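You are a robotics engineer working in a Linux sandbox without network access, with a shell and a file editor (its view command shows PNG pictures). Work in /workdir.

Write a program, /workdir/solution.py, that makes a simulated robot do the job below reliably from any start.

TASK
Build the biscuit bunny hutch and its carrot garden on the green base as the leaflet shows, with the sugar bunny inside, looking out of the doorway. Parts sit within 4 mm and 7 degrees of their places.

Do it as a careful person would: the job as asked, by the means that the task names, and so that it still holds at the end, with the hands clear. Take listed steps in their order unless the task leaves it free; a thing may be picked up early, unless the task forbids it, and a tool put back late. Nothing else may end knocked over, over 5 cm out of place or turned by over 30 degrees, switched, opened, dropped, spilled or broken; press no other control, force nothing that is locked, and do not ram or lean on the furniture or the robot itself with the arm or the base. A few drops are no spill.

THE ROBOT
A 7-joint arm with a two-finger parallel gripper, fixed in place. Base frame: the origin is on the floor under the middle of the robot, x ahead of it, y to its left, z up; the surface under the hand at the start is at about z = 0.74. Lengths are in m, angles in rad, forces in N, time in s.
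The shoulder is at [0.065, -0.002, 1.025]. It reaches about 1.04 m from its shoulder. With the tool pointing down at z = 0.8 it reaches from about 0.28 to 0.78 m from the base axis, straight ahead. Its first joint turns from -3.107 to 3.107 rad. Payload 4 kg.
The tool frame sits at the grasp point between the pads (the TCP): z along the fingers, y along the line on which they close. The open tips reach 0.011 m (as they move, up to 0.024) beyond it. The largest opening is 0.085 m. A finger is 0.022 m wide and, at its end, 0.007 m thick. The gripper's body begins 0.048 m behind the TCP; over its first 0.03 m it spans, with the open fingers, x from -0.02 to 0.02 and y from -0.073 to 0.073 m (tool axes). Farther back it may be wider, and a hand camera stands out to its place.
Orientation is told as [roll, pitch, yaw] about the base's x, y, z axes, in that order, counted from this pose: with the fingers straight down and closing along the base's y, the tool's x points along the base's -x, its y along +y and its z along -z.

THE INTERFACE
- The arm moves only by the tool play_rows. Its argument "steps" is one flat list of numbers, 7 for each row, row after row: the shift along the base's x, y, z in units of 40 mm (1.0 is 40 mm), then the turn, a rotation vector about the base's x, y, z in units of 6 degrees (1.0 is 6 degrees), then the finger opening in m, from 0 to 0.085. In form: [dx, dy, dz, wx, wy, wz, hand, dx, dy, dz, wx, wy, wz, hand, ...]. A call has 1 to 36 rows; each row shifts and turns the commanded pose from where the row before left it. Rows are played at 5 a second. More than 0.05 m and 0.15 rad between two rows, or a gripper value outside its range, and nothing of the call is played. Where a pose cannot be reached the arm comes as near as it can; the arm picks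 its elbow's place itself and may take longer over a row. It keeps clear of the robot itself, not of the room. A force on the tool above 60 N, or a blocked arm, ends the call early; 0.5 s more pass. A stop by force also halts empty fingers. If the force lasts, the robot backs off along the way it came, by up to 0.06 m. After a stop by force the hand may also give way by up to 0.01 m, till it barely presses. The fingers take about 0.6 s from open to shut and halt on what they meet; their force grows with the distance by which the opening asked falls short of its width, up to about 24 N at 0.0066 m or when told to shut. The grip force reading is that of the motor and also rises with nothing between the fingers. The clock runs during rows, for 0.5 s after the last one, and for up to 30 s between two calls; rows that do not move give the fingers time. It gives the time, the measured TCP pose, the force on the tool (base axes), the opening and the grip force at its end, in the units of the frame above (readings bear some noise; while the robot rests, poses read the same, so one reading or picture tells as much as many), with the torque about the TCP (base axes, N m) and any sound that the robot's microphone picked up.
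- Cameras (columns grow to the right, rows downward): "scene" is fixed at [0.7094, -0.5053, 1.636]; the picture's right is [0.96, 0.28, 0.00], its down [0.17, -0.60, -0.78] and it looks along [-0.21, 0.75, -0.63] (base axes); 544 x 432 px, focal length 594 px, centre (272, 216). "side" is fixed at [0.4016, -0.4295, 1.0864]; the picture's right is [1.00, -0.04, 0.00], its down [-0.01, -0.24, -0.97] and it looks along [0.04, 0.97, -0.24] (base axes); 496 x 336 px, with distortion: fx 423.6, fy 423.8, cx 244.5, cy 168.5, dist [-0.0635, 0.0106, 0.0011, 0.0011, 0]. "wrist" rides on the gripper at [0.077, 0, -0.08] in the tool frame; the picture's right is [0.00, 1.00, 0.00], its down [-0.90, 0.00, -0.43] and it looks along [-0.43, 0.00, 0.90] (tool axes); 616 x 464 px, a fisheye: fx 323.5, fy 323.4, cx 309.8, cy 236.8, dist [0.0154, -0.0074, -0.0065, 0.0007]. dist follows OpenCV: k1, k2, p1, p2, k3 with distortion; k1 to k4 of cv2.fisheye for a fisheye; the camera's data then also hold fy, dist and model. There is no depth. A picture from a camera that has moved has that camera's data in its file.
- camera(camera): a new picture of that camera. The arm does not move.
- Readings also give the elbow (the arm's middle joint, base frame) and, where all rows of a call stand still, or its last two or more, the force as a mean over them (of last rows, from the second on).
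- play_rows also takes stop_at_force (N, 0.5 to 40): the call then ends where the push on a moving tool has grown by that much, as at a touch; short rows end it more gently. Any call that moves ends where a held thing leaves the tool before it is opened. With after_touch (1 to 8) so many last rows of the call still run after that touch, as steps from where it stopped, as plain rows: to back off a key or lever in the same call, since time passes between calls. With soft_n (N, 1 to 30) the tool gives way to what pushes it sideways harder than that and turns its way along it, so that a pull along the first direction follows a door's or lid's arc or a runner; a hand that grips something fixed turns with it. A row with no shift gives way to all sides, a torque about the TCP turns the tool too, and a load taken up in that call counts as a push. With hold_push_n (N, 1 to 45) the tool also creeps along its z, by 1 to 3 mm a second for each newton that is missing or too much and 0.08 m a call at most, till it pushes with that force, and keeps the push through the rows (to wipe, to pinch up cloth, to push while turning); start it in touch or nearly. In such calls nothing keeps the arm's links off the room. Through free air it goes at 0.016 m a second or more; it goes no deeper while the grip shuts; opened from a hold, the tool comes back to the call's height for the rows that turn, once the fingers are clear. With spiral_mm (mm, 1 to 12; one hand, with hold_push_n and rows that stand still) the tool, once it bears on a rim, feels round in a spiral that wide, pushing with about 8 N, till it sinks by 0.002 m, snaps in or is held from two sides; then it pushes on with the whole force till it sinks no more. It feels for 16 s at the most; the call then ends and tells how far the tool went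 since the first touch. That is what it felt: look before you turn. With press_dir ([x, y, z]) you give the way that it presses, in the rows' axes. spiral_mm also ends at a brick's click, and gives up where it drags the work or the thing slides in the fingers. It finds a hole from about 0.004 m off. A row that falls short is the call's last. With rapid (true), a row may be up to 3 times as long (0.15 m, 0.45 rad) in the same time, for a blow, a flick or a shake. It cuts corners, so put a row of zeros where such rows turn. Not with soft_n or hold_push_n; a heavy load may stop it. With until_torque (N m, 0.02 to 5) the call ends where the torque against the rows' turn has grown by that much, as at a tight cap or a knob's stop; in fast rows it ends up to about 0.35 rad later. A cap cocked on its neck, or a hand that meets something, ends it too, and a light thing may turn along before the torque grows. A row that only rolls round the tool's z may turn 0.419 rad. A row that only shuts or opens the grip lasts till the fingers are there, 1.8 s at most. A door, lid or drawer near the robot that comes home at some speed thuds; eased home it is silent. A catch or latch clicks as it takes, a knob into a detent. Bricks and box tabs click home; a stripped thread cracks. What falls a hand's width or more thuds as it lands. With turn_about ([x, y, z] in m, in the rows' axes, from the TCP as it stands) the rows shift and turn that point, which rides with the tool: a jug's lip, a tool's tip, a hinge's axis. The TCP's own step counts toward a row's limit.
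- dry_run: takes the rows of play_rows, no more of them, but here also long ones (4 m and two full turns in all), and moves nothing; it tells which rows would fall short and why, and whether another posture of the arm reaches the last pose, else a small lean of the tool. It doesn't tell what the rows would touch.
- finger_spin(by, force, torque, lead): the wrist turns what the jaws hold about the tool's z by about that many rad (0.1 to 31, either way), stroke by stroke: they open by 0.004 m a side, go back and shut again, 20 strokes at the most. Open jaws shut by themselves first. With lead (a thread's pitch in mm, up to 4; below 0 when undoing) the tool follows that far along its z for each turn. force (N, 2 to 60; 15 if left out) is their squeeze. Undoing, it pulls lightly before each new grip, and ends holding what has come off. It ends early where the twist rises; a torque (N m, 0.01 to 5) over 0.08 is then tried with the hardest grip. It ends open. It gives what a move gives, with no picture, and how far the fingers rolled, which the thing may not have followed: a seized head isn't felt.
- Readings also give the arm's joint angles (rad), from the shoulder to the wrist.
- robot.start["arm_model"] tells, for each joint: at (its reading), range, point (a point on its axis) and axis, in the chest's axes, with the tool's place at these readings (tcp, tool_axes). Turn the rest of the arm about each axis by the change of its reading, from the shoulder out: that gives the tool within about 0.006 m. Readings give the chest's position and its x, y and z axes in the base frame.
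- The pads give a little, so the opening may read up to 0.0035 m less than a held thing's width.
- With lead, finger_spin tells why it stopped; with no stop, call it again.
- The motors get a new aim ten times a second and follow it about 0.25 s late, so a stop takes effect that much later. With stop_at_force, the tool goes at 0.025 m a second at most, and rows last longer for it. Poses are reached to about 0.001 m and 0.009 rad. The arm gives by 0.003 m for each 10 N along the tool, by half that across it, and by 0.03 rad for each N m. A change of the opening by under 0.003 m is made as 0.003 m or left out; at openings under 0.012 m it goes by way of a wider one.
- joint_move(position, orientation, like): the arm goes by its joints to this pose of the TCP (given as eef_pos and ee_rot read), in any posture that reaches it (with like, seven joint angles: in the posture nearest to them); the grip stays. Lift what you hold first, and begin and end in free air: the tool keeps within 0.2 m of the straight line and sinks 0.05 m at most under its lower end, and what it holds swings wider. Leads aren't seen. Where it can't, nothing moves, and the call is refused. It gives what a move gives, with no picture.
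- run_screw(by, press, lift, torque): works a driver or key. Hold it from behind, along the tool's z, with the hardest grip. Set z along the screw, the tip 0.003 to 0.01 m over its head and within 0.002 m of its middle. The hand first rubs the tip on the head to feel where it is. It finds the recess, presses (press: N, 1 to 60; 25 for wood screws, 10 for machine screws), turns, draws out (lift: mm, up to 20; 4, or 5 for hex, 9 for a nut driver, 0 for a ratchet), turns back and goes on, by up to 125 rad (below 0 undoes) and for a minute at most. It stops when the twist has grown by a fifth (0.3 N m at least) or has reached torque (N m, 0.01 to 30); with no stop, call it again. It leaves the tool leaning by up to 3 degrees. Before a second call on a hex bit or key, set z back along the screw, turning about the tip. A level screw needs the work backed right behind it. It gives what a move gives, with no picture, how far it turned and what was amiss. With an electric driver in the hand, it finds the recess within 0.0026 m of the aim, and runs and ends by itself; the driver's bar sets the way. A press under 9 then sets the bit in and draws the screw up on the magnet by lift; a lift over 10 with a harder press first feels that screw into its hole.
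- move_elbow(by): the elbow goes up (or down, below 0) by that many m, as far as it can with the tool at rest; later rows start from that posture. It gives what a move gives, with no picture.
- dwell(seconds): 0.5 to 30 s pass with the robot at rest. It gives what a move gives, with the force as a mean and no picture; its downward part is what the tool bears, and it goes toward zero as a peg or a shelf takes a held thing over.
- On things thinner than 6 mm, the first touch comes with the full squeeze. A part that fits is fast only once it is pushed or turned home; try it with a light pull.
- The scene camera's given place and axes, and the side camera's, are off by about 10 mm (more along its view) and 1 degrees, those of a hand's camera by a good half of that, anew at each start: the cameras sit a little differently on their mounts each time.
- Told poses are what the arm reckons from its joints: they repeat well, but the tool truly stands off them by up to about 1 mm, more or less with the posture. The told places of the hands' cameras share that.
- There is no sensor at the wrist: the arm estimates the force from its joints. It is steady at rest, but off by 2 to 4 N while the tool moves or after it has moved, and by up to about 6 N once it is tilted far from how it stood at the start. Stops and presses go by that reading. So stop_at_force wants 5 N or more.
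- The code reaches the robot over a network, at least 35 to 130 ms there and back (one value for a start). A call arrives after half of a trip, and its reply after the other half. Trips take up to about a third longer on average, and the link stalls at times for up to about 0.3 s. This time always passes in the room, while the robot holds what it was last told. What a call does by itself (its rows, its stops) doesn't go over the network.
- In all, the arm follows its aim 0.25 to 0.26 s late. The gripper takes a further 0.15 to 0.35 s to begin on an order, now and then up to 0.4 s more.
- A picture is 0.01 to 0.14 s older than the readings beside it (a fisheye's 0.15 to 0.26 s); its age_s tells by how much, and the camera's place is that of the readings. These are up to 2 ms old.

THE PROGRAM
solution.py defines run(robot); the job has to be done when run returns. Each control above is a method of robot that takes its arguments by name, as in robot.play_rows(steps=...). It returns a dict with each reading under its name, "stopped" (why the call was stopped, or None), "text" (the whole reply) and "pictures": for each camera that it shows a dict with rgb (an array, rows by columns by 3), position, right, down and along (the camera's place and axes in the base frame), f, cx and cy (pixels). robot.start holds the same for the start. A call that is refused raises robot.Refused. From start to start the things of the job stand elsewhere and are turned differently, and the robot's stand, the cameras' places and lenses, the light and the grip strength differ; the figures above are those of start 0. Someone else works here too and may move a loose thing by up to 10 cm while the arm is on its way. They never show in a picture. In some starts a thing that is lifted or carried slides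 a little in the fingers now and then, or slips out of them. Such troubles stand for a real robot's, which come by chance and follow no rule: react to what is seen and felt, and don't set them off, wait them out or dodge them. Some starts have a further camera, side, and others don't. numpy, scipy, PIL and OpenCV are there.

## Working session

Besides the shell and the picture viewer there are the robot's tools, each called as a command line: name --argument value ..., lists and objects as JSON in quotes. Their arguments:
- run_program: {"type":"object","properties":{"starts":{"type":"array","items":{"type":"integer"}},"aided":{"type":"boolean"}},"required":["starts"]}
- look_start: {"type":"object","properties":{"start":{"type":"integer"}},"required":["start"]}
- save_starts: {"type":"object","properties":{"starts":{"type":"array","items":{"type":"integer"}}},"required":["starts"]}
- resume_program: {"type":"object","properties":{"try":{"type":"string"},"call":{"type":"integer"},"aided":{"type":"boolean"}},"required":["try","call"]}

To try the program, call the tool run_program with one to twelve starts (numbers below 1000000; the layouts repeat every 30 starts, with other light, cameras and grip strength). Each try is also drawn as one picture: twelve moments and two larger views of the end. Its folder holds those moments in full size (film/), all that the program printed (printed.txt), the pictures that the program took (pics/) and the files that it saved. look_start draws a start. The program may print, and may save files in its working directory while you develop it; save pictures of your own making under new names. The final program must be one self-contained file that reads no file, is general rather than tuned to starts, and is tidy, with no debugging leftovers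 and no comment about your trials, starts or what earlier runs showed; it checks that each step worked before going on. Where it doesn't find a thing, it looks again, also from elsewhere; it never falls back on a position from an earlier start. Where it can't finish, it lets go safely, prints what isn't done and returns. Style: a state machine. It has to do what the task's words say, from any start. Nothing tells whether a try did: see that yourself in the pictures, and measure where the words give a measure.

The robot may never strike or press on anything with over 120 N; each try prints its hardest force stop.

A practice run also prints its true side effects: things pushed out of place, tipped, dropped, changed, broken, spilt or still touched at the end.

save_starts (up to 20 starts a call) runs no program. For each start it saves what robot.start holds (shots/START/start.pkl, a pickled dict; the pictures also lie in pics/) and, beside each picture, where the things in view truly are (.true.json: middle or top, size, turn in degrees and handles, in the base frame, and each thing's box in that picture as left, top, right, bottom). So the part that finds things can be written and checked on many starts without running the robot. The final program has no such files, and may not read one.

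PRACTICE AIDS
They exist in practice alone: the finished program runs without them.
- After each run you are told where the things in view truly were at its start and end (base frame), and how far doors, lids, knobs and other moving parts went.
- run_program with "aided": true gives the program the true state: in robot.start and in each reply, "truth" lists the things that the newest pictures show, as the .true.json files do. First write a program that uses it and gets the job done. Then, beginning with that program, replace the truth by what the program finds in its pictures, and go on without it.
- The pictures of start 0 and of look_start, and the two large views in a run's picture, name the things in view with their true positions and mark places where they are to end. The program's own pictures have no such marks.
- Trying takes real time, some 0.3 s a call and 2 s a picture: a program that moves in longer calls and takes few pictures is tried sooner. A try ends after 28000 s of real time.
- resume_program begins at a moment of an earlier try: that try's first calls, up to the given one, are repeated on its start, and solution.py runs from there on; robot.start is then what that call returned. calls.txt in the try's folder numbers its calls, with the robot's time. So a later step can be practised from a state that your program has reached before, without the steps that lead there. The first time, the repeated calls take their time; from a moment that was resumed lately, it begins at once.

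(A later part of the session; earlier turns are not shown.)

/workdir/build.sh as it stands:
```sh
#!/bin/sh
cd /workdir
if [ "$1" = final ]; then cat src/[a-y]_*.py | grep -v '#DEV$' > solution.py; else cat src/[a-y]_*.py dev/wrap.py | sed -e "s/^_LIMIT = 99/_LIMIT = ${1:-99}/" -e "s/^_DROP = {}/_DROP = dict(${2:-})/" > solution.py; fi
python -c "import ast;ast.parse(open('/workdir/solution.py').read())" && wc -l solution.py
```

resume_program --try "026_start316" --call 504

```text
start 316: the program ran to its end; ended at 914 s after 2 calls; force stops 0; side effects: bh fence on the floor; picture: runs/029_start316/film.png
truly, at the start (base frame, m): garden base middle [0.542, 0.514, 0.748], turned -46.0 degrees; window gable middle [0.327, 0.704, 0.792], turned -22.0 degrees; doorway gable middle [0.308, 0.658, 0.792], turned -22.0 degrees; biscuit wall middle [0.289, 0.612, 0.774], turned -22.0 degrees; biscuit wall middle [0.27, 0.565, 0.774], turned -22.0 degrees; sugar fence middle [0.717, 0.378, 0.763], turned -45.0 degrees; sugar fence middle [0.69, 0.351, 0.763], turned -45.0 degrees; sugar fence middle [0.663, 0.324, 0.763], turned -45.0 degrees; marzipan carrot middle [0.561, 0.201, 0.763], turned 159.0 degrees; marzipan carrot middle [0.732, 0.158, 0.763], turned -81.0 degrees; marzipan carrot middle [0.802, 0.371, 0.763], turned 39.0 degrees; marzipan carrot middle [0.77, 0.273, 0.763], turned -78.0 degrees; biscuit roof middle [0.363, 0.489, 0.757], turned -44.0 degrees; biscuit roof middle [0.424, 0.43, 0.757], turned -44.0 degrees; wafer roll middle [0.346, 0.397, 0.746], turned -131.0 degrees; sugar bunny middle [0.46, 0.279, 0.765], turned -178.0 degrees
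truly, at the end (base frame, m): garden base middle [0.542, 0.514, 0.748], turned -46.0 degrees; window gable middle [0.528, 0.583, 0.792], turned -47.0 degrees; doorway gable middle [0.474, 0.532, 0.792], turned -47.0 degrees; biscuit wall middle [0.529, 0.529, 0.774], turned -136.0 degrees; biscuit wall middle [0.474, 0.585, 0.774], turned -136.0 degrees; sugar fence middle [0.245, 0.25, 0.044], turned -164.0 degrees; sugar fence middle [0.549, 0.434, 0.763], turned 134.0 degrees; sugar fence middle [0.621, 0.433, 0.763], turned -136.0 degrees; marzipan carrot middle [0.584, 0.498, 0.767], turned -58.0 degrees; marzipan carrot middle [0.556, 0.472, 0.767], turned 99.0 degrees; marzipan carrot middle [0.585, 0.442, 0.767], turned 55.0 degrees; marzipan carrot middle [0.612, 0.469, 0.767], turned -153.0 degrees; biscuit roof middle [0.479, 0.579, 0.835], turned -47.0 degrees; biscuit roof middle [0.521, 0.535, 0.835], turned -47.0 degrees; wafer roll middle [0.501, 0.557, 0.849], turned -47.0 degrees; sugar bunny middle [0.496, 0.554, 0.775], turned -45.0 degrees
time: 913.7
eef_pos: [0.434, 0.3453, 0.8277]
ee_rot: [0.258, 0.784, 2.702]
force: [0.7, 1.2, -1.1]
wrist_torque: [-0.15, -0.18, -0.23]
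finger_gap: 0.0689
grip_force: 0.0
joint angles: [1.777, 1.365, 1.361, 1.494, -0.525, 1.119, -1.148]
elbow: [-0.0141, 0.4071, 1.104]
joints allow a turn about the tool's z of: [2.269, -5.236]
chest position: [-0.0002, -0.0001, 1.0247]
chest axes: [[1.0, 0.0, 0.0], [0.0, 1.0, 0.0], [0.0, 0.0, 1.0]]
heard: thud, thud, thud
stopped in row 32: the held thing left the tool; the commanded pose is now the measured one
stopped in row 32: the held thing left the tool; the commanded pose is now the measured one
```

```bash
cd /workdir; ./build.sh final; md5sum solution.py dev/final_v1.py; cat src/e_parts.py
```

```text
2396 solution.py
1a4edf07d260fafa6b64ddd4d713e016  solution.py
1a4edf07d260fafa6b64ddd4d713e016  dev/final_v1.py


# ---------------------------------------------------------------------------------------------
# Finding things: cues that many views agree on, then the fit of a shape
# ---------------------------------------------------------------------------------------------

HUES = ("biscuit", "orange", "yellow", "pink", "leaf", "white", "wood")
CUES = HUES + ("rings", "sugar")
FINE, COARSE = 1.25 * MM, 4 * MM
LOOSE = (4, 4, 4, 12, 12, 12) * MM_DEG
PLUMB = (3, 3, 1, 0.02, 0.02, 3) * MM_DEG
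SLOT_LEAN = 25 * DEG


def smooth(image, width):
    return cv2.GaussianBlur(image, (0, 0), width / FINE)


def ring_cue(rgb):
    """Thin dark lines across pale wafer."""
    closed = cv2.morphologyEx(rgb, cv2.MORPH_CLOSE, np.ones((5, 5)))
    dip = 1 - rgb.mean(-1) / (closed.mean(-1) + 1e-3)
    return np.minimum(6 * smooth(np.clip(4 * dip - 0.6, 0, 1) * likeness(closed, "wafer"), 3.5 * MM), 1)


def sugar_cue(rgb):
    """White that is shaded on a small scale, as a figure is and a tray is not."""
    white = smooth(likeness(rgb, "white"), 1 * MM)
    inside = np.clip(2 * cv2.erode(white, np.ones((3, 3))) - 0.6, 0, 1)

    def mean(image, width):
        return smooth(image * inside, width) / (smooth(inside, width) + 1e-3)

    light = np.log(rgb.mean(-1) + 0.1)
    return np.minimum(12 * mean(np.abs(mean(light, 1.2 * MM) - mean(light, 6 * MM)), 3 * MM), 1) * white


class Volume:
    """A grid over the table that holds, for each cue, the share of the views that show it there."""

    def __init__(self, frame, low, high, views, ignored=()):
        level, margin = 15 * MM, 0.05
        self.plan = Plan(frame, low, high, COARSE)
        fine = Plan(frame, np.subtract(low, margin), np.add(high, margin), FINE)
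        rows, columns = self.plan.cells.shape[:2]
        total = np.zeros((len(CUES) + 1, 30, rows, columns), np.float32)
        for view in views:
            rgb, seen = fine.lay(view, level, ignored)
            cues = [smooth(likeness(rgb, hue), 1.5 * MM) for hue in HUES] + [ring_cue(rgb), sugar_cue(rgb), 1]
            images = [(cue * seen).astype(np.float32) for cue in cues]
            eye = carry(inverse(frame), view.eye)
            for layer in range(total.shape[1]):
                scale = (eye[2] - level) / max(eye[2] - layer * COARSE, 1e-3)
                warp = np.c_[np.eye(2) * COARSE * scale, eye[:2] + (self.plan.low - eye[:2]) * scale - fine.low] / FINE
                for sums, image in zip(total, images):
                    sums[layer] += cv2.warpAffine(image, warp, (columns, rows),
                                                  flags=cv2.INTER_LINEAR | cv2.WARP_INVERSE_MAP)
        self.cues = dict(zip(CUES, total[:-1] / np.maximum(total[-1] + 0.5, 2.5)))
        self.cues["baked"] = np.minimum(self.cues["biscuit"] + self.cues["pink"], 1)

    def scores(self, kind, T):
        """For each cell, how well a thing's signs are met when it has pose T from that cell."""
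        product = 1.0
        for cue, points, allowance in kind.signs_at(T):
            layers, pad = self.cues[cue], 60
            rows, columns = layers.shape[1:]
            total = np.zeros((rows + 2 * pad, columns + 2 * pad), np.float32)
            for x, y, z in np.round(carry(T, points) / COARSE).astype(int):
                total[pad - y:pad - y + rows, pad - x:pad - x + columns] += layers[np.clip(z, 0, len(layers) - 1)]
            product = product * (total[pad:-pad, pad:-pad] / len(points) + allowance) / (1 + allowance)
        return product

    def score_at(self, kind, T):
        """How well a thing's signs are met when it has pose T."""
        local = inverse(self.plan.frame) @ T
        column, row = np.round((local[:2, 3] - self.plan.low) / COARSE).astype(int)
        scores = self.scores(kind, shift(*-local[:2, 3]) @ local)
        return scores[row, column] if 0 <= row < len(scores) and 0 <= column < scores.shape[1] else 0.0

    def candidates(self, kind, rests, known):
        """The poses, for one way to rest, at which the cues speak for a kind of thing; scored, the likeliest first."""
        cells = self.plan.cells
        ground = np.zeros(cells.shape[:2])
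        for shape, T in known:
            if shape.flat:
                points = carry(self.plan.frame, np.dstack([cells, ground + MM]))
                ground[lies_within(points, [(shape, T)])] = shape.high[2]
        footprint = np.ptp(carry(rests[0], kind.shape.corners), axis=0)[:2].max()
        poses, scores = [], []
        for level in np.unique(ground):
            borne = ndimage.maximum_filter(ground == level, int(footprint / 2 / COARSE))
            for T in (shift(z=level) @ rest for rest in rests):
                if carry(T, kind.shape.corners)[:, 2].min() > -MM and (level == 0 or not kind.shape.flat):
                    poses.append(T)
                    scores.append(self.scores(kind, T) * borne)
        if not poses:
            return []
        best, which = np.max(scores, 0), np.argmax(scores, 0)
        found = [(best[y, x], self.plan.frame @ shift(*cells[y, x]) @ poses[which[y, x]])
                 for y, x in np.argwhere((best == ndimage.maximum_filter(best, 5)) & (best > kind.faintest))]
        return sorted((entry for entry in found if not lies_within(kind.centre(entry[1]), known)),
                      key=lambda entry: -entry[0])


def core(shape, colour, most=40):
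    """Points spread through a shape's solids of one colour."""
    grid = np.stack(np.meshgrid(*(np.arange(np.ceil(a / MM), b / MM) * MM for a, b in zip(shape.low, shape.high))), -1)
    points = grid.reshape(-1, 3)
    depth = np.min([solid.distance(points) for solid in shape.solids if solid.colour == colour], 0)
    points = points[depth < max(0.6 * depth.min(), -2.5 * MM)]
    chosen = [points[0]]
    gaps = np.inf
    while len(chosen) < most:
        gaps = np.minimum(gaps, np.linalg.norm(points - chosen[-1], axis=1))
        if gaps.max() < COARSE:
            break
        chosen.append(points[gaps.argmax()])
    return np.array(chosen)


def lean_of(T):
    """How far a panel leans about its bottom edge."""
    return float(np.arctan2(T[2, 1], T[2, 2]))


def leaned_in_slot(T, lean):
    """A panel's pose once it has rocked to this lean."""
    return T @ turned_about(pose(), (0, 0, 6 * MM), (lean - lean_of(T), 0, 0))


def resting(shape, lean, yaws, sunk=0, spin=0):
    """A shape's poses about a point of the ground: spun on its face, leaned, at these yaws, sunk by so many mm."""
    leaned = turn(x=lean * DEG) @ turn(y=spin * DEG) @ shift(z=-shape.middle[2])
    lift = -carry(leaned, shape.corners)[:, 2].min() - sunk * MM
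    return [shift(z=lift) @ turn(z=yaw * DEG) @ leaned for yaw in yaws]


class Kind:
    """A kind of thing, how it is recognised and, if it is a part, how it is held.

    signs: cues, each with the points (mm) that should show it and how far it may be missing
    rests: the ways in which it usually rests, as resting() takes them; falls: those after a fall
    play: how far (mm, degrees) the thing may be off such a rest, along and about its own axes
    faintest, least: the lowest score of its signs, and the lowest agreement of its outline
    twins: the turns after which it looks the same
    """

    def __init__(self, name, shape, count, signs, rests, play, faintest=0.2, least=0.2, falls=(), twins=(), grasps=()):
        self.name, self.shape, self.count, self.faintest, self.least = name, shape, count, faintest, least
        self.signs = [(cue, core(shape, cue) if points is None else np.multiply(points, MM), allowance)
                      for cue, points, allowance in signs]
        self.rests, self.falls = ([resting(shape, *way) for way in ways] for ways in (rests, falls))
        self.play, self.clear = np.multiply(play, MM_DEG), 1.4 * least
        self.twins, self.is_round = twins, len(twins) > 2
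        self.grasps = sorted(grasps, key=lambda grasp: grasp.cost)

    def centre(self, T):
        return carry(T, self.shape.middle)

    def signs_at(self, T):
        return self.signs

    def refine(self, T, views, others, play=None):
        """The best fitting pose near T, and the agreement of the views with it."""
        views = views_of(self.centre(T), views)
        if play is None:
            play = self.play if tilt(T) < 5 * DEG else np.maximum(self.play, LOOSE)
        if self.is_round:
            play = np.r_[play[:5], 0.1 * DEG]
        fitted = fit(self.shape, T, views, play, others, (8, 5, 3, 2))
        better = self.second_guess(T, fitted, views, others)
        if better is not fitted:
            fitted = fit(self.shape, better, views, play * np.repeat([0.5, 1], 3), others, (3, 3, 2, 2))
        return fitted, agreement(self.shape, fitted, views, others)[0]

    def search(self, T, views, others, play=None):
        """The same, for a thing that may have stirred since it was at T."""
        best = T, 0.0
        for start in self.variants(T):
            if best[1] < self.clear:
                best = max(best, self.refine(start, views, others, play), key=lambda found: found[1])
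        return best

    def second_guess(self, start, fitted, views, others):
        """A better start, for kinds whose outline can mislead a fit."""
        return fitted

    def variants(self, T):
        """The poses that a thing last known at T may well have taken by itself."""
        return [T]

    def near_misses(self, T):
        """The poses in which a thing may come to rest after a fall over its place T."""
        return self.variants(T)

    def telltale(self, T, views):
        """0 to 1: how clearly the views show what the outline alone doesn't tell."""
        return 0.0

    def is_evident(self, T, views, share):
        """Whether views from all round show enough, besides this share of the outline, to go by."""
        return True


class PanelKind(Kind):
    def refine(self, T, views, others, play=None):
        """Left to itself a panel can't rest at a slight lean: if it fits about as well upright, it is upright."""
        fitted, share = super().refine(T, views, others, play)
        if play is None and tilt(fitted) < 6 * DEG:
            upright = shift(*self.centre(fitted)) @ turn(z=heading(fitted)) @ shift(*-self.shape.middle)
            return max((fitted, 0.85 * share), super().refine(upright, views, others, PLUMB),
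                       key=lambda found: found[1])
        return fitted, share

    def variants(self, T):
        """A panel may lean to either side of its slot."""
        if tilt(T) > SLOT_LEAN:
            return [T]
        return [T] + [leaned_in_slot(T, lean * DEG) for lean in (0, -4, 4, -8, 8, -12, 12, -17, 17, -22, 22)]

    def near_misses(self, T):
        """It may also stand on a corner in its slot."""
        spun = [self.spun(T, side * degrees) for side in (-1, 1) for degrees in (12, 25, 38)]
        return self.variants(T) + [shift(z=T[2, 3] - carry(S, self.shape.corners)[:, 2].min()) @ S for S in spun]

    def spun(self, T, degrees):
        """A panel's pose after a turn within its own plane."""
        return T @ turned_about(pose(), self.shape.middle, (0, degrees * DEG, 0))


class WallKind(PanelKind):
    WINDOW = ([(x, z) for x in (-12, 0, 12) for z in range(27, 47, 3)]
              + [(x, z) for x in range(-9, 10, 3) for z in (25.3, 47.4)])

    def second_guess(self, start, fitted, views, others):
        """The outline is nearly square; the iced window tells which edge is the top."""
        poses = [fitted] + [self.spun(fitted, degrees) for degrees in (90, 180, 270)]
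        white, seen = np.zeros((2, len(poses)))
        for view, (i, T) in itertools.product(views, enumerate(poses)):
            facing = unit(view.eye - self.centre(T)) @ T[:3, 1]
            points = carry(T, [(x * MM, np.sign(facing) * 3 * MM, z * MM) for x, z in self.WINDOW])
            pixels = view.project(points)
            weights = facing ** 2 * view.sample(pixels, view.unblocked) * ~hidden(view.eye, points, others)
            red, blue = hue_of(view.sample(pixels))
            white[i] += weights @ np.clip(1.2 + blue - red, 0, 1)
            seen[i] += weights.sum()
        scores = white / (seen + 3) + (0.06, 0, 0, 0)
        return poses[scores.argmax()] if seen.min() > 5 else fitted


class FenceKind(PanelKind):
    def second_guess(self, start, fitted, views, others):
        """Only its small pickets tell the top of a fence that lies."""
        if tilt(fitted) < SLOT_LEAN:
            return fitted
        other = fit(self.shape, self.spun(fitted, 180), views, LOOSE, others, (4, 3, 2))
        return max(fitted, other, key=lambda T: agreement(self.shape, T, views, others))


class DoorwayKind(PanelKind):
    def telltale(self, T, views):
        """The pale rack shows through the doorway."""
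        points = carry(T, [(x * MM, 0, z * MM) for x in (-12, -4, 4, 12) for z in range(20, 46, 5)])
        view = max(views_of(points[0], views), key=lambda view: abs(unit(view.eye - points[0]) @ T[:3, 1])
                   / length(view.eye - points[0]), default=views[0])
        red, blue = hue_of(view.sample(view.project(points)))
        return np.mean(red - blue < 0.45)


class RoofKind(Kind):
    def signs_at(self, T):
        """From below it is plain biscuit."""
        return self.signs if T[2, 2] > 0.5 else [("baked", self.signs[0][1] - 3 * MM * UP, 0)]


class RollKind(Kind):
    def second_guess(self, start, fitted, views, others):
        """The rings repeat, so a fit may be off by one."""
        return max([fitted, fitted @ shift(z=-12 * MM), fitted @ shift(z=12 * MM)],
                   key=lambda T: agreement(self.shape, T, views, others))

    def near_misses(self, T):
        """It may lie on either roof, against the knob."""
        across = np.cross(UP, T[:3, 2])
        return [shift(*across * side * 21 * MM - UP * 6 * MM) @ turned_about(T, T[:3, 3], UP * yaw * DEG)
                @ shift(z=slid * MM) for side in (-1, 1) for yaw in (-10, 0, 10) for slid in (-18, 0, 18)] + [T]


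class CarrotKind(Kind):
    def second_guess(self, start, fitted, views, others):
        """One that lies fits nearly as well end for end."""
        if tilt(fitted) < 70 * DEG:
            return fitted
        swapped = turned_about(fitted, carry(fitted, (0, 0, 17.5 * MM)), UP * np.pi)
        other = fit(self.shape, swapped, views, LOOSE, others, (4, 3, 2))
        return max(fitted, other, key=lambda T: agreement(self.shape, T, views, others))

    def near_misses(self, T):
        """It may lean in its hole."""
        return [T] + [T @ turned_about(pose(), (0, 0, 10 * MM), ray_toward(bearing * DEG, np.pi / 2) * 16 * DEG)
                      for bearing in range(0, 360, 45)]


class BunnyKind(Kind):
    def refine(self, T, views, others, play=None):
        """White on white, a fit may well end inside a rack."""
        fitted, share = super().refine(T, views, others, play)
        sunk = clearance([(self.shape, fitted)], [thing for thing in others if thing[0] is not BASE], MM) < -4.5 * MM
        return fitted, share / 3 if sunk and play is None else share

    def search(self, T, views, others, play=None):
        """Short of a good fit, it tries all the ways to rest with the body or the head at the same spot."""
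        fits = [self.refine(T, views, others, play)]
        if play is None and fits[0][1] < 0.42:
            body, head, nearest = 17 * MM * UP, 31 * MM * UP, views_of(self.centre(T), views, 4)
            spot = np.r_[carry(T, body)[:2], max(TABLE, carry(T, self.shape.corners)[:, 2].min())]
            starts = [shift(*spot) @ shift(*-carry(rest, point)[:2]) @ rest for way in self.rests + self.falls
                      for point, first in ((body, 0), (head, 1)) for rest in way[first::2]]
            rough = [fit(self.shape, start, nearest, 2 * LOOSE, others, (10, 6, 3)) for start in starts]
            rough.sort(key=lambda start: -agreement(self.shape, start, nearest, others)[0])
            fits += [self.refine(start, views, others) for start in rough[:5]]
        return max(fits, key=lambda found: found[1] + self.telltale(found[0], views) / 2)

    def second_guess(self, start, fitted, views, others):
        """The outline is nearly round; the face tells the way that the bunny looks."""
        def moves(most):
            steps = np.arange(-most, most + 1, 1.5) * MM
            shifts = np.array([shift(x, y) for x in steps for y in steps])
            return shifts[:, None] @ [turn(z=yaw * DEG) for yaw in range(0, 360, 10)]

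        poses = np.vstack([start @ moves(9 if tilt(start) < 5 * DEG else 4.5), fitted @ moves(4.5)]).reshape(-1, 4, 4)
        scores = face_evidence(poses, views)
        return poses[scores.argmax()] if scores.max() > 0.5 else fitted

    def telltale(self, T, views):
        return np.clip(face_evidence(T[None], views_of(self.centre(T), views))[0] / 4, 0, 0.3)

    def is_evident(self, T, views, share):
        """Much else is white, so the face has to show unless the bunny lies on it."""
        return face_evidence(T[None], views)[0] > 0.5 or (T[2, 1] > 0.5 and share > 0.32)


def face_evidence(poses, views):
    """For each pose, how much the views show the bunny's pink ears and dark eyes where they should."""
    def shown(view, points, normal):
        turned = np.einsum("nij,kj->nki", poses[:, :3, :3], np.multiply(points, MM))
        pixels = view.project(turned + poses[:, None, :3, 3])
        facing = (unit(view.eye - poses[:, :3, 3]) * (poses[:, :3, :3] @ unit(normal))).sum(1)
        return view.sample(pixels), np.clip(2 * facing - 0.2, 0, 1) * view.sample(pixels[:, 0], view.unblocked)

    total = np.zeros(len(poses))
    for view, x in itertools.product(views, (-4.3, 4.3)):
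        rgb, weight = shown(view, [(x, -2.2, 39.5), (x, -2.2, 43), (x, -2.2, 46.5), (0, -12.2, 29)], (0, -1, 0.15))
        ear = likeness(rgb, "rose").mean(1)
        around = carry(turn(-0.3, 0, x / 9), [(0, 0, 0), (2.8, 0.4, 0), (-2.8, 0.4, 0), (0, 0.4, 2.8), (0, 0.4, -2.8)])
        rgb, sideways = shown(view, around + (x, -10.8, 32.1), (x / 9, -0.85, 0.3))
        light, fur = rgb.mean(-1), likeness(rgb[:, 1:], "white").mean(1)
        eye = np.clip(4 * (1 - light[:, 0] / (np.sort(light[:, 1:], 1)[:, 1] + 1e-3)), 0, 1)
        total += weight * (ear * fur - 0.15) + sideways * (eye * fur - 0.2) / 2
    return total


def views_of(point, views, most=7):
    """The nearest of the views that show a point."""
    views = [view for view in views if view.sample(view.project(point[None]), view.unblocked)[0] > 0.5]
    return sorted(views, key=lambda view: length(view.eye - point))[:most]


def lies_within(points, things):
    """Whether points are in the box around one of the things."""
    margin = np.array([4, 4, 0]) * MM
    return np.any([(np.abs(carry(inverse(T), points) - shape.middle) < (shape.high - shape.low) / 2 + margin).all(-1)
                   for shape, T in things], 0)


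def recognise(volume, kind, count, views, known, crowd=(), hints=(), refuted=(), fallen=False):
    """Up to so many things of a kind, apart from the things known and clear of a crowd: poses and agreements.

    Hints are scored poses that are worth a try in any case; refuted are points where a close look found none.
    """
    def merit(entry):
        score, T, share = entry
        against = sum(length(kind.centre(T) - spot) < 25 * MM for spot in refuted)
        return score / 2 + share + kind.telltale(T, views) - against / 8

    taken = [thing for thing in known if thing[0] is not ROOF or kind.shape is ROOF or not fallen]
    starts = [(score, T) for score, T in hints if score > kind.faintest]
    ways = kind.rests + kind.falls * fallen
    for rank, rests in enumerate(ways):
        usual, spots = rank == 0, []
        for score, T in volume.candidates(kind, rests, taken):
            tried = sum(length(kind.centre(T) - spot) < 30 * MM for spot in spots)
            if tried <= usual and len(spots) < (count + 2) * (1 + usual + usual * fallen):
                if clearance([(kind.shape, T)], crowd, 6 * MM) >= (-3 if fallen else 6) * MM:
                    spots.append(kind.centre(T))
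                    starts.append((score, T))
    fits = [(score, *kind.refine(T, views, known)) for score, T in starts]
    spots = []
    for score, T in sorted(starts, key=lambda start: -start[0]) if fallen else ():
        if len(spots) < 3 and all(length(kind.centre(T) - spot) > 30 * MM for spot in spots):
            spots.append(kind.centre(T))
            fits.append((score, *kind.search(T, views, known)))
    fits.sort(key=merit, reverse=True)
    recognise.log = [(round(a, 2), T, round(s, 2)) for s, T, a in fits]  #DEV
    found = []
    for _, T, share in fits:
        if share > kind.least and not lies_within(kind.centre(T), taken + [(kind.shape, other) for other, _ in found]):
            found.append((T, share))
    return found[:count]
```

```bash
cd /workdir; cat src/g_kit.py; sed -n 1,114p src/b_models.py | grep -n -i -A6 fence
```

```text
# ---------------------------------------------------------------------------------------------
# The parts, how they are held, and where the leaflet puts them
# ---------------------------------------------------------------------------------------------

class Grasp:
    """A way to hold a part: the tool's pose in the part's frame, the width that the pads meet, and the squeeze."""

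    def __init__(self, T, width, squeeze, cost):
        self.T, self.width, self.squeeze, self.cost = T, width, squeeze, cost


def grasps(point, width, squeeze, bites, pitches, spins=((0, 0),), lying=False, frame=pose()):
    """Ways to hold a part (mm, degrees).

    The pads close on a point, from any of the spins about a frame's z (each with a cost) and with
    the fingers at any of the pitches. They reach beyond that point by one of the bites: with their
    tips or, on a part that lies, with their lowest corners.
    The opening asked lies under the part's width by the squeeze: brittle parts get little.
    """
    found = []
    for (spin, cost), pitch, bite in itertools.product(spins, pitches, bites):
        cost += abs(abs(pitch) - abs(pitches[0])) / 120 + (bites[0] - bite) / 15 + lying
        aside, angle = 0.0, pitch * DEG
        if lying and pitch % 90:
            bite /= abs(np.sin(angle)) + abs(np.cos(angle))
            aside = (bite - 11) * np.sign(np.sin(2 * angle))
        T = (shift(*np.multiply(point, MM)) @ frame @ turn(z=spin * DEG) @ turn(y=angle) @ DOWN
             @ shift(aside * MM, 0, bite * MM - tip_reach(width * MM)))
        found.append(Grasp(T, width * MM, squeeze * MM, cost))
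    return found


HALF, ROUND = range(0, 180, 10), range(0, 360, 15)
LEVEL, SLOTTED = (8, 8, 0.5, 0.2, 0.2, 3), (6, 6, 1, 8, 1, 8)
PITCHES = (0, -10, 10, -20, 20, -30, 30, -40, 40, -50, 50)
LYING_PITCHES = [side * pitch for pitch in (50, 40, 60, 70, 90, 110, 130) for side in (1, -1)]
HALF_TURNS = [pose(), turn(z=np.pi)]
ALL_TURNS = [turn(z=spin * DEG) for spin in ROUND]
PANEL_FALLS = ([(90, ROUND), (90, ROUND, -12)]
               + [(lean, ROUND, 0, spin) for lean in (75, 55, 35, 10) for spin in (0, 90, 180, 270)])


def panel_kind(name, shape, count, ways, sort=PanelKind):
    return sort(name, shape, count, [(shape.colours[0], None, 0)], [(0, HALF, 10)], SLOTTED, 0.3, 0.28,
                PANEL_FALLS, HALF_TURNS, ways)


def edge_grasps(points, width, pitches=LYING_PITCHES, cost=0, frame=pose(), bites=(1.9,)):
    """Ways to take a part that lies flat by two edges, closing along a frame's x; the first point is the best."""
    return [grasp for i, point in enumerate(points)
            for grasp in grasps(point, width, 3, bites, pitches, [(90, cost + i / 5)], True, frame)]


def end_grasps(xs, height, pitches=(90, 70, 110, 55, 125), bites=(1.9,), skews=(0,)):
    """Ways to take a part that lies by its foot and its top, only to move it elsewhere."""
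    return [grasp for skew in skews for grasp in edge_grasps([(x, 0, height / 2) for x in xs], height, pitches,
                                                             1 + abs(skew) / 12, turn(y=(90 + skew) * DEG), bites)]


def corner_grasps(x, z, width, pitches):
    """Ways to pinch a corner of a panel that stands on a side edge or on its head."""
    return [grasp for side in (1, -1)
            for grasp in grasps((side * x, 0, z), width, 4, (7,), np.multiply(side, pitches), [(0, 1.5)])]


GABLE_GRASPS = grasps((0, 0, 80), 6.5, 4, (10, 7), PITCHES)
DOORWAY_GABLES = panel_kind("doorway gable", DOORWAY_GABLE, 1,
                            GABLE_GRASPS + edge_grasps([(31.25, 0, 32), (-31.25, 0, 32)], 25.5), DoorwayKind)
WINDOW_GABLES = panel_kind("window gable", WINDOW_GABLE, 1, GABLE_GRASPS)
WALLS = panel_kind("biscuit wall", WALL, 2, grasps((0, 0, 50), 6.8, 4, (10, 7, 4), PITCHES)
                   + corner_grasps(19, 49, 6.8, (45, 35, 60, 90)) + corner_grasps(19, 10, 6.8, (135, 115, 90, 160))
                   + edge_grasps([(0, 0, z) for z in (32, 44, 16)], 57.5)
                   + end_grasps((0, -12, 12, -23, 23), 59.2), WallKind)
FENCES = panel_kind("sugar fence", FENCE, 3, grasps((0, 0, 27), 7, 4, (7, 4), PITCHES)
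                    + corner_grasps(27, 26, 7, (45, 35, 60, 90))
                    + edge_grasps([(0, 0, 21), (0, 0, 11)], 71.4) + end_grasps((0, -12, 12, -24, 24), 37), FenceKind)
ROOF_FALLS = ([(lean, ROUND) for lean in (18, 36, 65, 130, 160)]
              + [(0, ROUND, 0, spin) for spin in (18, 36, 70, 100, 130, 155)])
KNOB_SPINS = [(spin, (spin % 90 > 0) / 5) for spin in ROUND[:12]]
ROOF_GRASPS = (grasps((0, 0, 15), 14.7, 2.4, (6, 4, 2), PITCHES[:5], KNOB_SPINS)
               + [grasp for spin in (0, 15, 45, 90, 135, 165) for grasp in
                  grasps((0, 0, 15), 14.7, 2.4, (6,), (45, 25, 8), [(0, 0.5)], True,
                         turn(z=spin * DEG) @ turn(y=-90 * DEG))]
               + [grasp for aslant in (0, -15, 15) for grasp in
                  edge_grasps([(0, 34, 3), (0, 0, 3)], 53.2, LYING_PITCHES + [25, -25], 1 + abs(aslant) / 15,
                              turn(y=aslant * DEG) @ turn(x=-90 * DEG))])
ROOFS = RoofKind("biscuit roof", ROOF, 2, [("pink", None, 0), ("leaf", [(0, 0, 15)], 0.5)], [(0, HALF)],
                 (6, 6, 5, 8, 8, 8), 0.3, 0.13, ROOF_FALLS, HALF_TURNS, ROOF_GRASPS)
ROLLS = RollKind("wafer roll", ROLL, 1, [("rings", [(0, 0, z) for z in range(-40, 41, 5)], 0)],
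                 [(90, range(0, 180, 6))], (6, 6, 6, 8, 8, 1), 0.15, 0.25, [(78, ROUND), (60, ROUND), (40, ROUND)],
                 [spin @ flip for spin in ALL_TURNS for flip in (pose(), turn(x=np.pi))],
                 grasps((0, 0, 0), 12.4, 0.8, (3, 2), (90, 80, 100, 70, 110))
                 + grasps((0, 0, 24), 12.4, 0.8, (3, 2, 0.5), (90, 70, 110), [(0, 1.5)]))
CARROTS = CarrotKind("marzipan carrot", CARROT, 4, [("orange", None, 0), ("leaf", [(0, 0, 42)], 0.5)],
                     [(0, [0]), (88, ROUND), (60, ROUND)], (5, 5, 3, 1, 1, 0.1), 0.1, 0.25,
                     [(30, ROUND), (115, ROUND)], ALL_TURNS,
                     grasps((0, 0, 28), 14.8, 3, (6, 3, 0), PITCHES)
                     + grasps((0, 0, 27), 14.8, 3, (5.5, 4), LYING_PITCHES, lying=True)
                     + grasps((0, 0, 11), 12, 3, (5.5, 4), (90, 110, 130), [(0, 1)], True)
                     + end_grasps((0, -4, 4, -7, 7), 47, (90,), (5, 2), (0, -7, 7, -14, 14)))
BUNNY_SPINS = [(spin, np.cos(spin * DEG) ** 4 + (spin > 180) / 4) for spin in ROUND]
BUNNIES = BunnyKind("sugar bunny", BUNNY, 1, [("sugar", core(BUNNY, "white") / MM, 0)],
                    [(0, [0]), (90, ROUND), (65, ROUND)], (6, 6, 2, 1, 1, 15), 0.3, 0.13,
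                    [(35, ROUND), (110, ROUND)], [pose()],
                    grasps((0, 0, 11), 26.3, 3, (3.5, 2), PITCHES, BUNNY_SPINS)
                    + grasps((0, 0, 12), 26.3, 3, (7,), LYING_PITCHES, BUNNY_SPINS, True)
                    + grasps((0, 0, 11), 26.3, 3, (2, -1), (90, 70, 110), [(spin, 3) for spin in range(0, 360, 10)]))
PANEL_KINDS = [DOORWAY_GABLES, WINDOW_GABLES, WALLS, FENCES]
PART_KINDS = [*PANEL_KINDS, ROOFS, ROLLS, CARROTS, BUNNIES]


def is_slotted(kind, T):
    """Whether a part is a panel that stands as it does in a slot."""
    return kind in PANEL_KINDS and tilt(T) < SLOT_LEAN


def along(outline, height, spacing=15):
    """Points along an open outline at one height."""
    return [(*point, height) for a, b in zip(outline, outline[1:])
            for point in np.linspace(a, b, int(length(np.subtract(b, a)) / spacing) + 1, endpoint=False)]


def rack_kind(name, width, depth, height):
    shape = Shape([Solid(slab(rounded(width, depth, 4), 0, height), "white")], spacing=5 * MM, flat=True)
    inner, outer = (rectangle(0, 0, width + more, depth + more) for more in (-10, 16))
    signs = [("white", along(inner + inner[:1], height), 0), ("wood", along(outer + outer[:1], height), 0.2)]
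    return Kind(name, shape, 1, signs, [(0, range(0, 180, 3))], LEVEL)


TRAY = rack_kind("tray", 270, 104, 5)
FIXTURE_KINDS = [
    Kind("leaflet", LEAFLET, 1, [("white", along([(-204, 4), (204, 4)], 7), 0),
                                 ("wood", along([(-222, 40), (-222, -9), (222, -9), (222, 40)], 0), 0)],
         [(0, range(-12, 13, 2))], LEVEL),
    rack_kind("wall rack", 126, 200, 14), rack_kind("fence rack", 110, 210, 14), TRAY,
    Kind("bottle", BOTTLE, 4, [("sugar", lathe([(12, 68), (0, 88)], 8), 0), ("wood", lathe([(26, 72)], 12), 0.3)],
         [(0, [0])], LEVEL, least=0.17)]


class Part:
    """A part that has been found, and the place that it has been put in, if any.

    bumps: the directions in which the fingers met something on their way to it
    """

    def __init__(self, kind, T):
        self.kind, self.T, self.place, self.views, self.bumps = kind, T, None, [], []
        self.is_stuck = self.was_doubted = False

    @property
    def thing(self):
        return self.kind.shape, self.T

    @property
    def centre(self):
        return self.kind.centre(self.T)

    @property
    def is_askew(self):
        """Whether it lies or leans, or rests on something else."""
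        return abs(tilt(self.T) - tilt(self.kind.rests[0][0])) > (3 if self.kind is ROOFS else 12) * DEG


class Place:
    """Where a part goes in the base's frame, and how deep (mm) it sits there in a slot or a hole."""

    def __init__(self, name, kind, position, depth, rotation=pose()):
        self.name, self.kind, self.depth = name, kind, depth * MM
        self.T = shift(*np.multiply(position, MM)) @ rotation


ACROSS = turn(z=90 * DEG)
STEPS = [
    [Place("the bunny", BUNNIES, (-60, -5, 10), 6)],
    [Place("the window gable", WINDOW_GABLES, (-60, 37, 4), 12)],
    [Place("a side wall", WALLS, (x, 0, 4), 12, ACROSS) for x in (-99, -21)],
    [Place("the doorway gable", DOORWAY_GABLES, (-60, -37, 4), 12)],
    [Place("a roof", ROOFS, (-60 + 24.4 * side, 0, 85.3), 0, turn(y=side * SLOPE)) for side in (-1, 1)],
    [Place("the wafer roll", ROLLS, (-60, 0, 108.8), 0, turn(x=90 * DEG) @ ACROSS)],
    [Place("a carrot", CARROTS, (x, y, 4), 12) for x in (40, 80) for y in (19, -19)],
    [Place("a fence", FENCES, (62, 50, 4), 12), Place("a fence", FENCES, (112, 0, 4), 12, ACROSS),
     Place("a fence", FENCES, (62, -50, 4), 12)],
]
PLACES = [place for step in STEPS for place in step]
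ROOF_STEP, FENCE_STEP = STEPS[4], STEPS[7]
ON_HUTCH = STEPS[4] + STEPS[5]
# The slots in which a wall or a fence may stand for a while, to be taken up with another grasp
SPARE_SLOTS = [Place("a spare slot", kind, (0, 0, 0), 12, slot.T) for kind in (WALLS, FENCES) for slot in FENCE_STEP]


def block(xs, ys, zs, flat=False):
    return Shape([Solid(box(xs, ys, zs), "wood")], spacing=0.1, flat=flat)


IN_PLACE, SEATED = (2, 2, 1.5, 5, 5, 10) * MM_DEG, (0.3, 0.3, 0.3, 0.5, 0.5, 0.5) * MM_DEG
BASE_DRIFT = (1, 1, 0.2, 0.05, 0.05, 0.3) * MM_DEG
NEAR_ENOUGH, TRUE_ENOUGH = 3.2 * MM, 5.5 * DEG
WORK_AREA = (-0.44, -0.28), (0.56, 0.25)
TABLE_TOP = block((-600, 800), (-400, 400), (-100, 0), flat=True)
OUT_OF_BOUNDS = [(block((-700, -455), (-400, 400), (0, 800)), pose()),
                 (block((-600, 800), (255, 500), (0, 800)), pose()),
                 (block((485, 800), (-400, 400), (0, 102)), pose()), (LEAFLET, shift(0.65, 0.075))]
UNSEEN = [(block((-400, 600), (-260, 250), (0, 100)), pose()),
          (LEAFLET, shift(-0.05, 0.08)), (LEAFLET, shift(0.07, 0.08))]


class Scene:
    """What is known of the table: the base, the things around it, and the parts."""

    def __init__(self, base):
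        self.base, self.fixtures, self.parts = base, [], []
        self.refuted = {kind: [] for kind in PART_KINDS}

    def things(self, without=None):
        """The shapes and poses of all that is known. A roof in its place lies as the gables make it lie."""
        parts = [(ROOF, self.goal(part.place)) if part.place in ROOF_STEP else part.thing
                 for part in self.parts if part is not without]
        return [(BASE, self.base), *self.fixtures, *parts]

    def without(self, part):
        scene = Scene(self.base)
        scene.fixtures, scene.parts = self.fixtures, [other for other in self.parts if other is not part]
        return scene

    def on_base(self, things):
        return [(shape, self.base @ T) for shape, T in things]

    def obstacles(self, without=None):
        """All that the hand keeps clear of; before the first survey, all room that things may take up."""
        unseen = [] if self.fixtures else UNSEEN
        return self.things(without) + self.on_base([(TABLE_TOP, pose()), *OUT_OF_BOUNDS, *unseen])

    def part_at(self, place):
        return next((part for part in self.parts if part.place is place), None)

    def goal(self, place):
        """The pose for a place. What lies on the hutch goes by where the gables stand in their slots."""
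        gables = [self.part_at(step[0]) for step in (STEPS[1], STEPS[3])]
        if place not in ON_HUTCH or None in gables:
            return self.base @ place.T
        back, front = (carry(inverse(self.base @ gable.place.T) @ gable.T, (0, 0, 0.07))[0] for gable in gables)
        ridge = (-60 * MM, 0, 0)
        return self.base @ shift((back + front) / 2) @ turned_about(place.T, ridge, UP * (front - back) / (74 * MM))

    def lying_over(self, place):
        """The topmost of the parts that lie on the hutch and have to come off before a place can be worked at."""
        later = {other.kind for other in PLACES[PLACES.index(place):]} - {place.kind}
        over = [part for part in self.parts if part.kind in later and part.centre[2] > TABLE + 75 * MM]
        return max(over, key=lambda part: part.centre[2], default=None)

    def is_in_place(self, part, place):
        """Whether a part is in a place, well within what the task allows."""
        goal, kind = self.base @ place.T, part.kind
        misses = [inverse(goal @ twin) @ part.T for twin in kind.twins]
        angle = min(tilt(miss) if kind.is_round else length(rotation_vector(miss)) for miss in misses)
        _off(self, part, place, goal, angle)  #DEV
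        return length(part.centre - kind.centre(goal)) < NEAR_ENOUGH and angle < TRUE_ENOUGH

    def confirm(self, part, play=None):
        """Fits a part to its views; tells whether they, and the last one above all, show it there."""
        kind, others = part.kind, self.things(part)
        T, share = kind.search(part.T, part.views, others, play)
        last, extent = agreement(kind.shape, T, part.views[-1:], others)
        _confirmed(self, part, T, share, last)  #DEV
        if part.place is None:
            in_last = 1.5 * last > kind.least or extent < 60
            seen = share > kind.least and in_last and kind.is_evident(T, part.views, share)
        else:
            seen = share > 0.7 * kind.least
        if seen:
            part.T = T
        return seen

    def doubtful(self, views):
        """The parts that these views should show in their places, and don't. Under the roof nothing shows or stirs."""
        doubts, covered = [], {step[0].kind for step in STEPS[:4] if any(map(self.part_at, ROOF_STEP))}
        for part in self.parts:
            others = self.things(part)
            if part.place is not None and part.kind not in covered and agreement(*part.thing, views, others)[1] > 200:
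                part.views = sorted(views, key=lambda view: agreement(*part.thing, [view], others)[1])[-4:]
                if not (self.confirm(part, IN_PLACE) and self.is_in_place(part, part.place)):
                    doubts.append(part)
        return doubts

    def examine(self, part):
        """Fits a part that was put in its place to its views: there, unless it clearly fits better some other way."""
        kind, others = part.kind, self.things(part)
        goal = min((self.goal(part.place) @ twin for twin in kind.twins), key=lambda T: length(offset(T, part.T)[3:]))
        T, share = kind.refine(goal, part.views, others, SEATED)
        fits = [(T, 1.2 * share)]
        fits += [kind.refine(start, part.views, others) for start in [part.T, *kind.near_misses(goal)]]
        T, share = max(fits, key=lambda found: found[1])
        _note("   examine %.2f %.2f" % (fits[0][1], max(s for _, s in fits[1:])), _r(offset(goal, T)), _true(part, T))  #DEV
        if share > 0.7 * kind.least:
            part.T = T
        return share > 0.7 * kind.least

    def move_base(self, base):
        for part in self.parts:
            if part.place is not None:
                part.T = base @ inverse(self.base) @ part.T
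        self.base = base

    def confirm_base(self, views, load=None):
        """Fits the base to fresh views; tells whether they show it where it was."""
        others = self.things(load)[1:]
        base = fit(BASE, self.base, views, BASE_DRIFT, others, (6, 4, 3, 2))
        share = agreement(BASE, base, views, others)
        _note("   base %.2f %d" % share, _r(offset(self.base, base)))  #DEV
        if share[0] > 0.2:
            self.move_base(base)
        return share[0] > 0.2

    def find_base_again(self, views):
        """Follows the base if it has been moved."""
        if not self.confirm_base(views):
            sightings = [spot_base(view, self.base[:3, 3], 0.3, 3 * MM) for view in views[:4]]
            base = max(sightings, key=lambda found: found[0])[1]
            self.move_base(fit(BASE, base, views, LEVEL * MM_DEG, reaches=(16, 16, 10, 6, 4, 3, 2)))

    def missing(self):
        """For each kind of part, how many have not been found."""
        return {kind: kind.count - sum(part.kind is kind for part in self.parts) for kind in PART_KINDS}

    def take_stock(self, views, load=None):
        """Finds the fixtures and the loose parts anew: first those that clearly rest as usual, then the others."""
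        volume = whole = Volume(self.base, *WORK_AREA, views)
        loose = [part for part in self.parts if part.place is None and part is not load]
        self.parts = [part for part in self.parts if part not in loose]
        # The bottles hide one another, so those that have been seen are kept.
        self.fixtures = [thing for thing in self.fixtures if thing[0] is BOTTLE]
        for kind in FIXTURE_KINDS:
            self.fixtures += [(kind.shape, T) for T, _ in recognise(volume, kind, kind.count, views, self.things(load))]
        for fallen in (False, True):
            wanted = [(kind, count) for kind, count in self.missing().items() if count]
            if fallen and wanted:
                volume = Volume(self.base, *WORK_AREA, views, [part.thing for part in self.parts if part is not load])
            for kind, count in wanted:
                crowd = self.on_base(OUT_OF_BOUNDS)
                if kind is BUNNIES:
                    crowd += [part.thing for part in self.parts if part.kind in PANEL_KINDS and part.place is None]
                goals = [self.goal(place) for place in PLACES if place.kind is kind and not self.part_at(place)]
                hints = [part.T for part in loose if part.kind is kind]
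                if fallen:
                    goals = [T for goal in goals for T in kind.near_misses(goal)]
                    hints = [T for hint in hints for T in kind.variants(hint)]
                hints = [(whole.score_at(kind, T), T) for T in goals + hints]
                found = recognise(volume, kind, count, views, self.things(load), crowd, hints,
                                  self.refuted[kind], fallen)
                self.parts += [Part(kind, T) for T, share in found
                               if fallen or (share > kind.clear and kind.is_evident(T, views, share))]
50:def fence_shape():
51-    pickets = [[(x - 5.95, 31), (x - 5.95, 32.5), (x, 37.3), (x + 5.95, 32.5), (x + 5.95, 31)]
52-               for x in (np.arange(6) - 2.5) * 11.9]
53-    return Shape([Solid(panel(outline, 6.4), "yellow") for outline in [rectangle(0, 16.25, 71.4, 32.5), *pickets]])
54-
55-
56-def roll_shape():
--
77:FENCE, ROLL, BUNNY = fence_shape(), roll_shape(), bunny_shape()
78-ROOF = Shape([Solid(slab(rectangle(0, 0, 53.2, 97.2), 0, 5.8), "biscuit"),
79-              Solid(slab(rectangle(0, 0, 49.8, 93.8), 5.9, 7.3), "pink"),
80-              Solid(lathe([(7.4, 7.4), (7.4, 19.2), (5.9, 21.9), (2.5, 23.3)], 16), "lime")],
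81-             spacing=2.5 * MM, creases=False)
82-CARROT = Shape([Solid(lathe([(4, 0), (6.1, 12), (7.4, 27), (6.9, 32.7), (3.7, 34.8)], 16), "orange"),
83-                Solid(lathe([(2, 33.8), (5.4, 46), (3.9, 47)], 8), "leaf")], creases=False)
```

```bash
cd /workdir; ./build.sh; cat dev/t68.py; cat dev/dv.py | head -60
```

```text
2507 solution.py
# routes for parts that were stuck
exec(open('/workdir/dev/dv.py').read())
for run in sys.argv[1:]:
    R=Run(run); S=[x for x in R.snaps if x['what']=='state']; seen=[]
    for a,b in zip(S,S[1:]):
        if a['state']=='approach' and b['state']=='choose' and a['call']==b['call']:
            sc=R.scene(a); p=sc.parts[a['part']]; B=inverse(sc.base)
            if any(length(p.centre-c)<.02 for c in seen): continue
            seen.append(p.centre); pl=PLACES[a['place']]; t0=time.time()
            s,to=plan_route(sc,p,pl)
            print(run[-3:],a['call'],p.kind.name,(carry(B,p.centre)*1e3).round(),to and to.name,s and '%.1f slant %.0f'%(s.cost,180-tilt(s.held)/DEG),'%.0fs'%(time.time()-t0))
            if s is None:
                for o in sorted(sc.parts,key=lambda o:length(o.centre-p.centre))[1:4]:
                    x=plan_route(sc,o,None)
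                    print('   ',o.kind.name,(carry(B,o.centre)*1e3).round(),o.place,'route without',bool(plan_route(sc.without(o),p,pl)[0]),'movable',x[1] and x[1].name)
import glob,pickle,sys,time,json
for _f in sorted(glob.glob('/workdir/src/[a-y]_*.py')): exec(compile(open(_f).read(),_f,'exec'))
from PIL import Image,ImageDraw
np.set_printoptions(linewidth=200,precision=2,suppress=True)
def loadlog(run,tags=None):
    L=pickle.load(open(f'/workdir/runs/{run}/log.pkl','rb'))
    w=np.median([View(l['pic']).white for l in L[:13] if l['cam']=='wrist'],0)
    V=[]
    for l in L:
        v=View(l['pic'],w,[(fingers(l['gap']),pose(l['R'],l['p']))]) if l['cam']=='wrist' else View(l['pic']); v.tool=pose(l['R'],l['p']) if l['cam']=='wrist' else None; v.tag=l['tag']; v.truth=l['truth']; v.rgb=l['pic']['rgb']; V.append(v)
    return V
def tpose(t,z=None):
    return shift(t['centre'][0],t['centre'][1],t['foot_top_z'][0] if z is None else z)@turn(z=t['yaw']*DEG)
def draw(view,items,others=(),sc=4,pad=14,size=None,gain=1.0,meas=True,full=False):
    O=[Outline(s,T,view,others) for s,T in items]
    allp=np.vstack([view.project(carry(T,s.corners)) for s,T in items])
    lo=np.maximum(allp.min(0)-pad,0).astype(int); hi=np.minimum(allp.max(0)+pad,view.size).astype(int)
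    if full or (hi<=lo+4).any(): lo=np.array([0,0]);hi=view.size
    if size: sc=size/max(hi-lo)
    im=Image.fromarray(np.clip(view.image*210*gain,0,255).astype(np.uint8)).crop((*lo,*hi)).resize(tuple(((hi-lo)*sc).astype(int)),Image.BICUBIC); d=ImageDraw.Draw(im)
    for o in O:
        if not len(o.span): continue
        uv=(view.project(o.points)-lo+0.5)*sc; m,s=o.measure(2)
        for (x,y),mm,ss in zip(uv,m,s):
            d.rectangle([x-.8,y-.8,x+.8,y+.8],fill=(0,255,255) if (ss>0.3 and abs(mm)<1.3) or not meas else (0,0,255))
    return im
def tile(ims,f,cols=3):
    w=max(i.size[0] for i in ims);h=max(i.size[1] for i in ims);W=Image.new('RGB',(w*cols,h*((len(ims)+cols-1)//cols)))
    for j,im in enumerate(ims): W.paste(im,((j%cols)*w,(j//cols)*h))
    W.save('/workdir/view/'+f)
def calibrated(run,n=13):
    V=loadlog(run); t=[t for t in V[0].truth if t['name']=='garden base'][0]; T,M=calibrate(tpose(t),V[:n])
    for v in V[n:]:
        if v.tool is not None: v.T=v.told@M
    return V,T,M
def rect(view,T,xr,yr,res=0.12,grid=10,y=0,gain=1.0,plane='xz'):
    xs=np.arange(xr[0],xr[1],res); ys=np.arange(yr[1],yr[0],-res); X,Y=np.meshgrid(xs,ys)
    P=np.stack([X,0*X+y,Y] if plane=='xz' else [X,Y,0*X+y],-1)*MM; uv=view.project(carry(T,P)).astype(np.float32)
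    im=cv2.remap(view.rgb,uv[...,0],uv[...,1],cv2.INTER_CUBIC); im=Image.fromarray(np.clip(im*1.5*gain,0,255).astype(np.uint8)); d=ImageDraw.Draw(im)
    for x in np.arange(np.ceil(xr[0]/grid),xr[1]/grid)*grid:
        d.text(((x-xr[0])/res-6,0),'%d'%x,fill=(255,255,0))
        for y in np.arange(np.ceil(yr[0]/grid),yr[1]/grid)*grid:
            a,b=(x-xr[0])/res,(yr[1]-y)/res; d.line([a-2,b,a+2,b],fill=(0,255,255)); d.line([a,b-2,a,b+2],fill=(0,255,255))
    for y in np.arange(np.ceil(yr[0]/grid),yr[1]/grid)*grid: d.text((0,(yr[1]-y)/res-5),'%d'%y,fill=(255,255,0))
    return im
def tf(V,name):
    out=[]
    for v in V:
        for t in (v.truth or []):
            if t['name']==name and not any(t['centre']==u['centre'] for u in out): out.append(t)
    return out
SC=np.array([MM,MM,MM,DEG,DEG,DEG])
def rundir(run):
    return run if run.startswith('/') else sorted(glob.glob(f'/workdir/runs/*{run}'))[-1]
def tool_of(r): return pose(Rotation.from_euler("xyz", r["ee_rot"]).as_matrix(), r["eef_pos"]) @ DOWN
def loadcalls(run):
    d=rundir(run); L=pickle.load(open(d+'/calls.pkl','rb')); out=[]; last=L['start']; n=0
    for name,kw,r in L['calls']:
        if not isinstance(r,dict): continue
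        if 'eef_pos' in r: last=r
```

resume_program --try "026_start316" --call 449 --aided true

```text
start 316: the program ran to its end; ended at 4029 s after 1088 calls; force stops 0; side effects: none; picture: runs/030_start316/film.png
truly, at the start (base frame, m): garden base middle [0.542, 0.514, 0.748], turned -46.0 degrees; window gable middle [0.327, 0.704, 0.792], turned -22.0 degrees; doorway gable middle [0.308, 0.658, 0.792], turned -22.0 degrees; biscuit wall middle [0.289, 0.612, 0.774], turned -22.0 degrees; biscuit wall middle [0.27, 0.565, 0.774], turned -22.0 degrees; sugar fence middle [0.717, 0.378, 0.763], turned -45.0 degrees; sugar fence middle [0.69, 0.351, 0.763], turned -45.0 degrees; sugar fence middle [0.663, 0.324, 0.763], turned -45.0 degrees; marzipan carrot middle [0.561, 0.201, 0.763], turned 159.0 degrees; marzipan carrot middle [0.732, 0.158, 0.763], turned -81.0 degrees; marzipan carrot middle [0.802, 0.371, 0.763], turned 39.0 degrees; marzipan carrot middle [0.77, 0.273, 0.763], turned -78.0 degrees; biscuit roof middle [0.363, 0.489, 0.757], turned -44.0 degrees; biscuit roof middle [0.424, 0.43, 0.757], turned -44.0 degrees; wafer roll middle [0.346, 0.397, 0.746], turned -131.0 degrees; sugar bunny middle [0.46, 0.279, 0.765], turned -178.0 degrees
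truly, at the end (base frame, m): garden base middle [0.542, 0.514, 0.748], turned -46.0 degrees; window gable middle [0.528, 0.583, 0.792], turned -47.0 degrees; doorway gable middle [0.474, 0.532, 0.792], turned -47.0 degrees; biscuit wall middle [0.529, 0.529, 0.774], turned -136.0 degrees; biscuit wall middle [0.474, 0.585, 0.774], turned -136.0 degrees; sugar fence middle [0.67, 0.437, 0.752], turned -138.0 degrees; sugar fence middle [0.549, 0.434, 0.763], turned 134.0 degrees; sugar fence middle [0.621, 0.433, 0.763], turned -136.0 degrees; marzipan carrot middle [0.584, 0.498, 0.767], turned -58.0 degrees; marzipan carrot middle [0.556, 0.472, 0.767], turned 99.0 degrees; marzipan carrot middle [0.585, 0.442, 0.767], turned 55.0 degrees; marzipan carrot middle [0.612, 0.469, 0.767], turned -153.0 degrees; biscuit roof middle [0.479, 0.579, 0.835], turned -47.0 degrees; biscuit roof middle [0.521, 0.535, 0.835], turned -47.0 degrees; wafer roll middle [0.501, 0.557, 0.849], turned -47.0 degrees; sugar bunny middle [0.496, 0.554, 0.775], turned -45.0 degrees
Giving up: the sugar bunny is not where it was.
Not in place: the bunny, the window gable, a side wall, a side wall, the doorway gable, a roof, a roof, the wafer roll, a carrot, a carrot, a carrot, a carrot, a fence, a fence, a fence
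```

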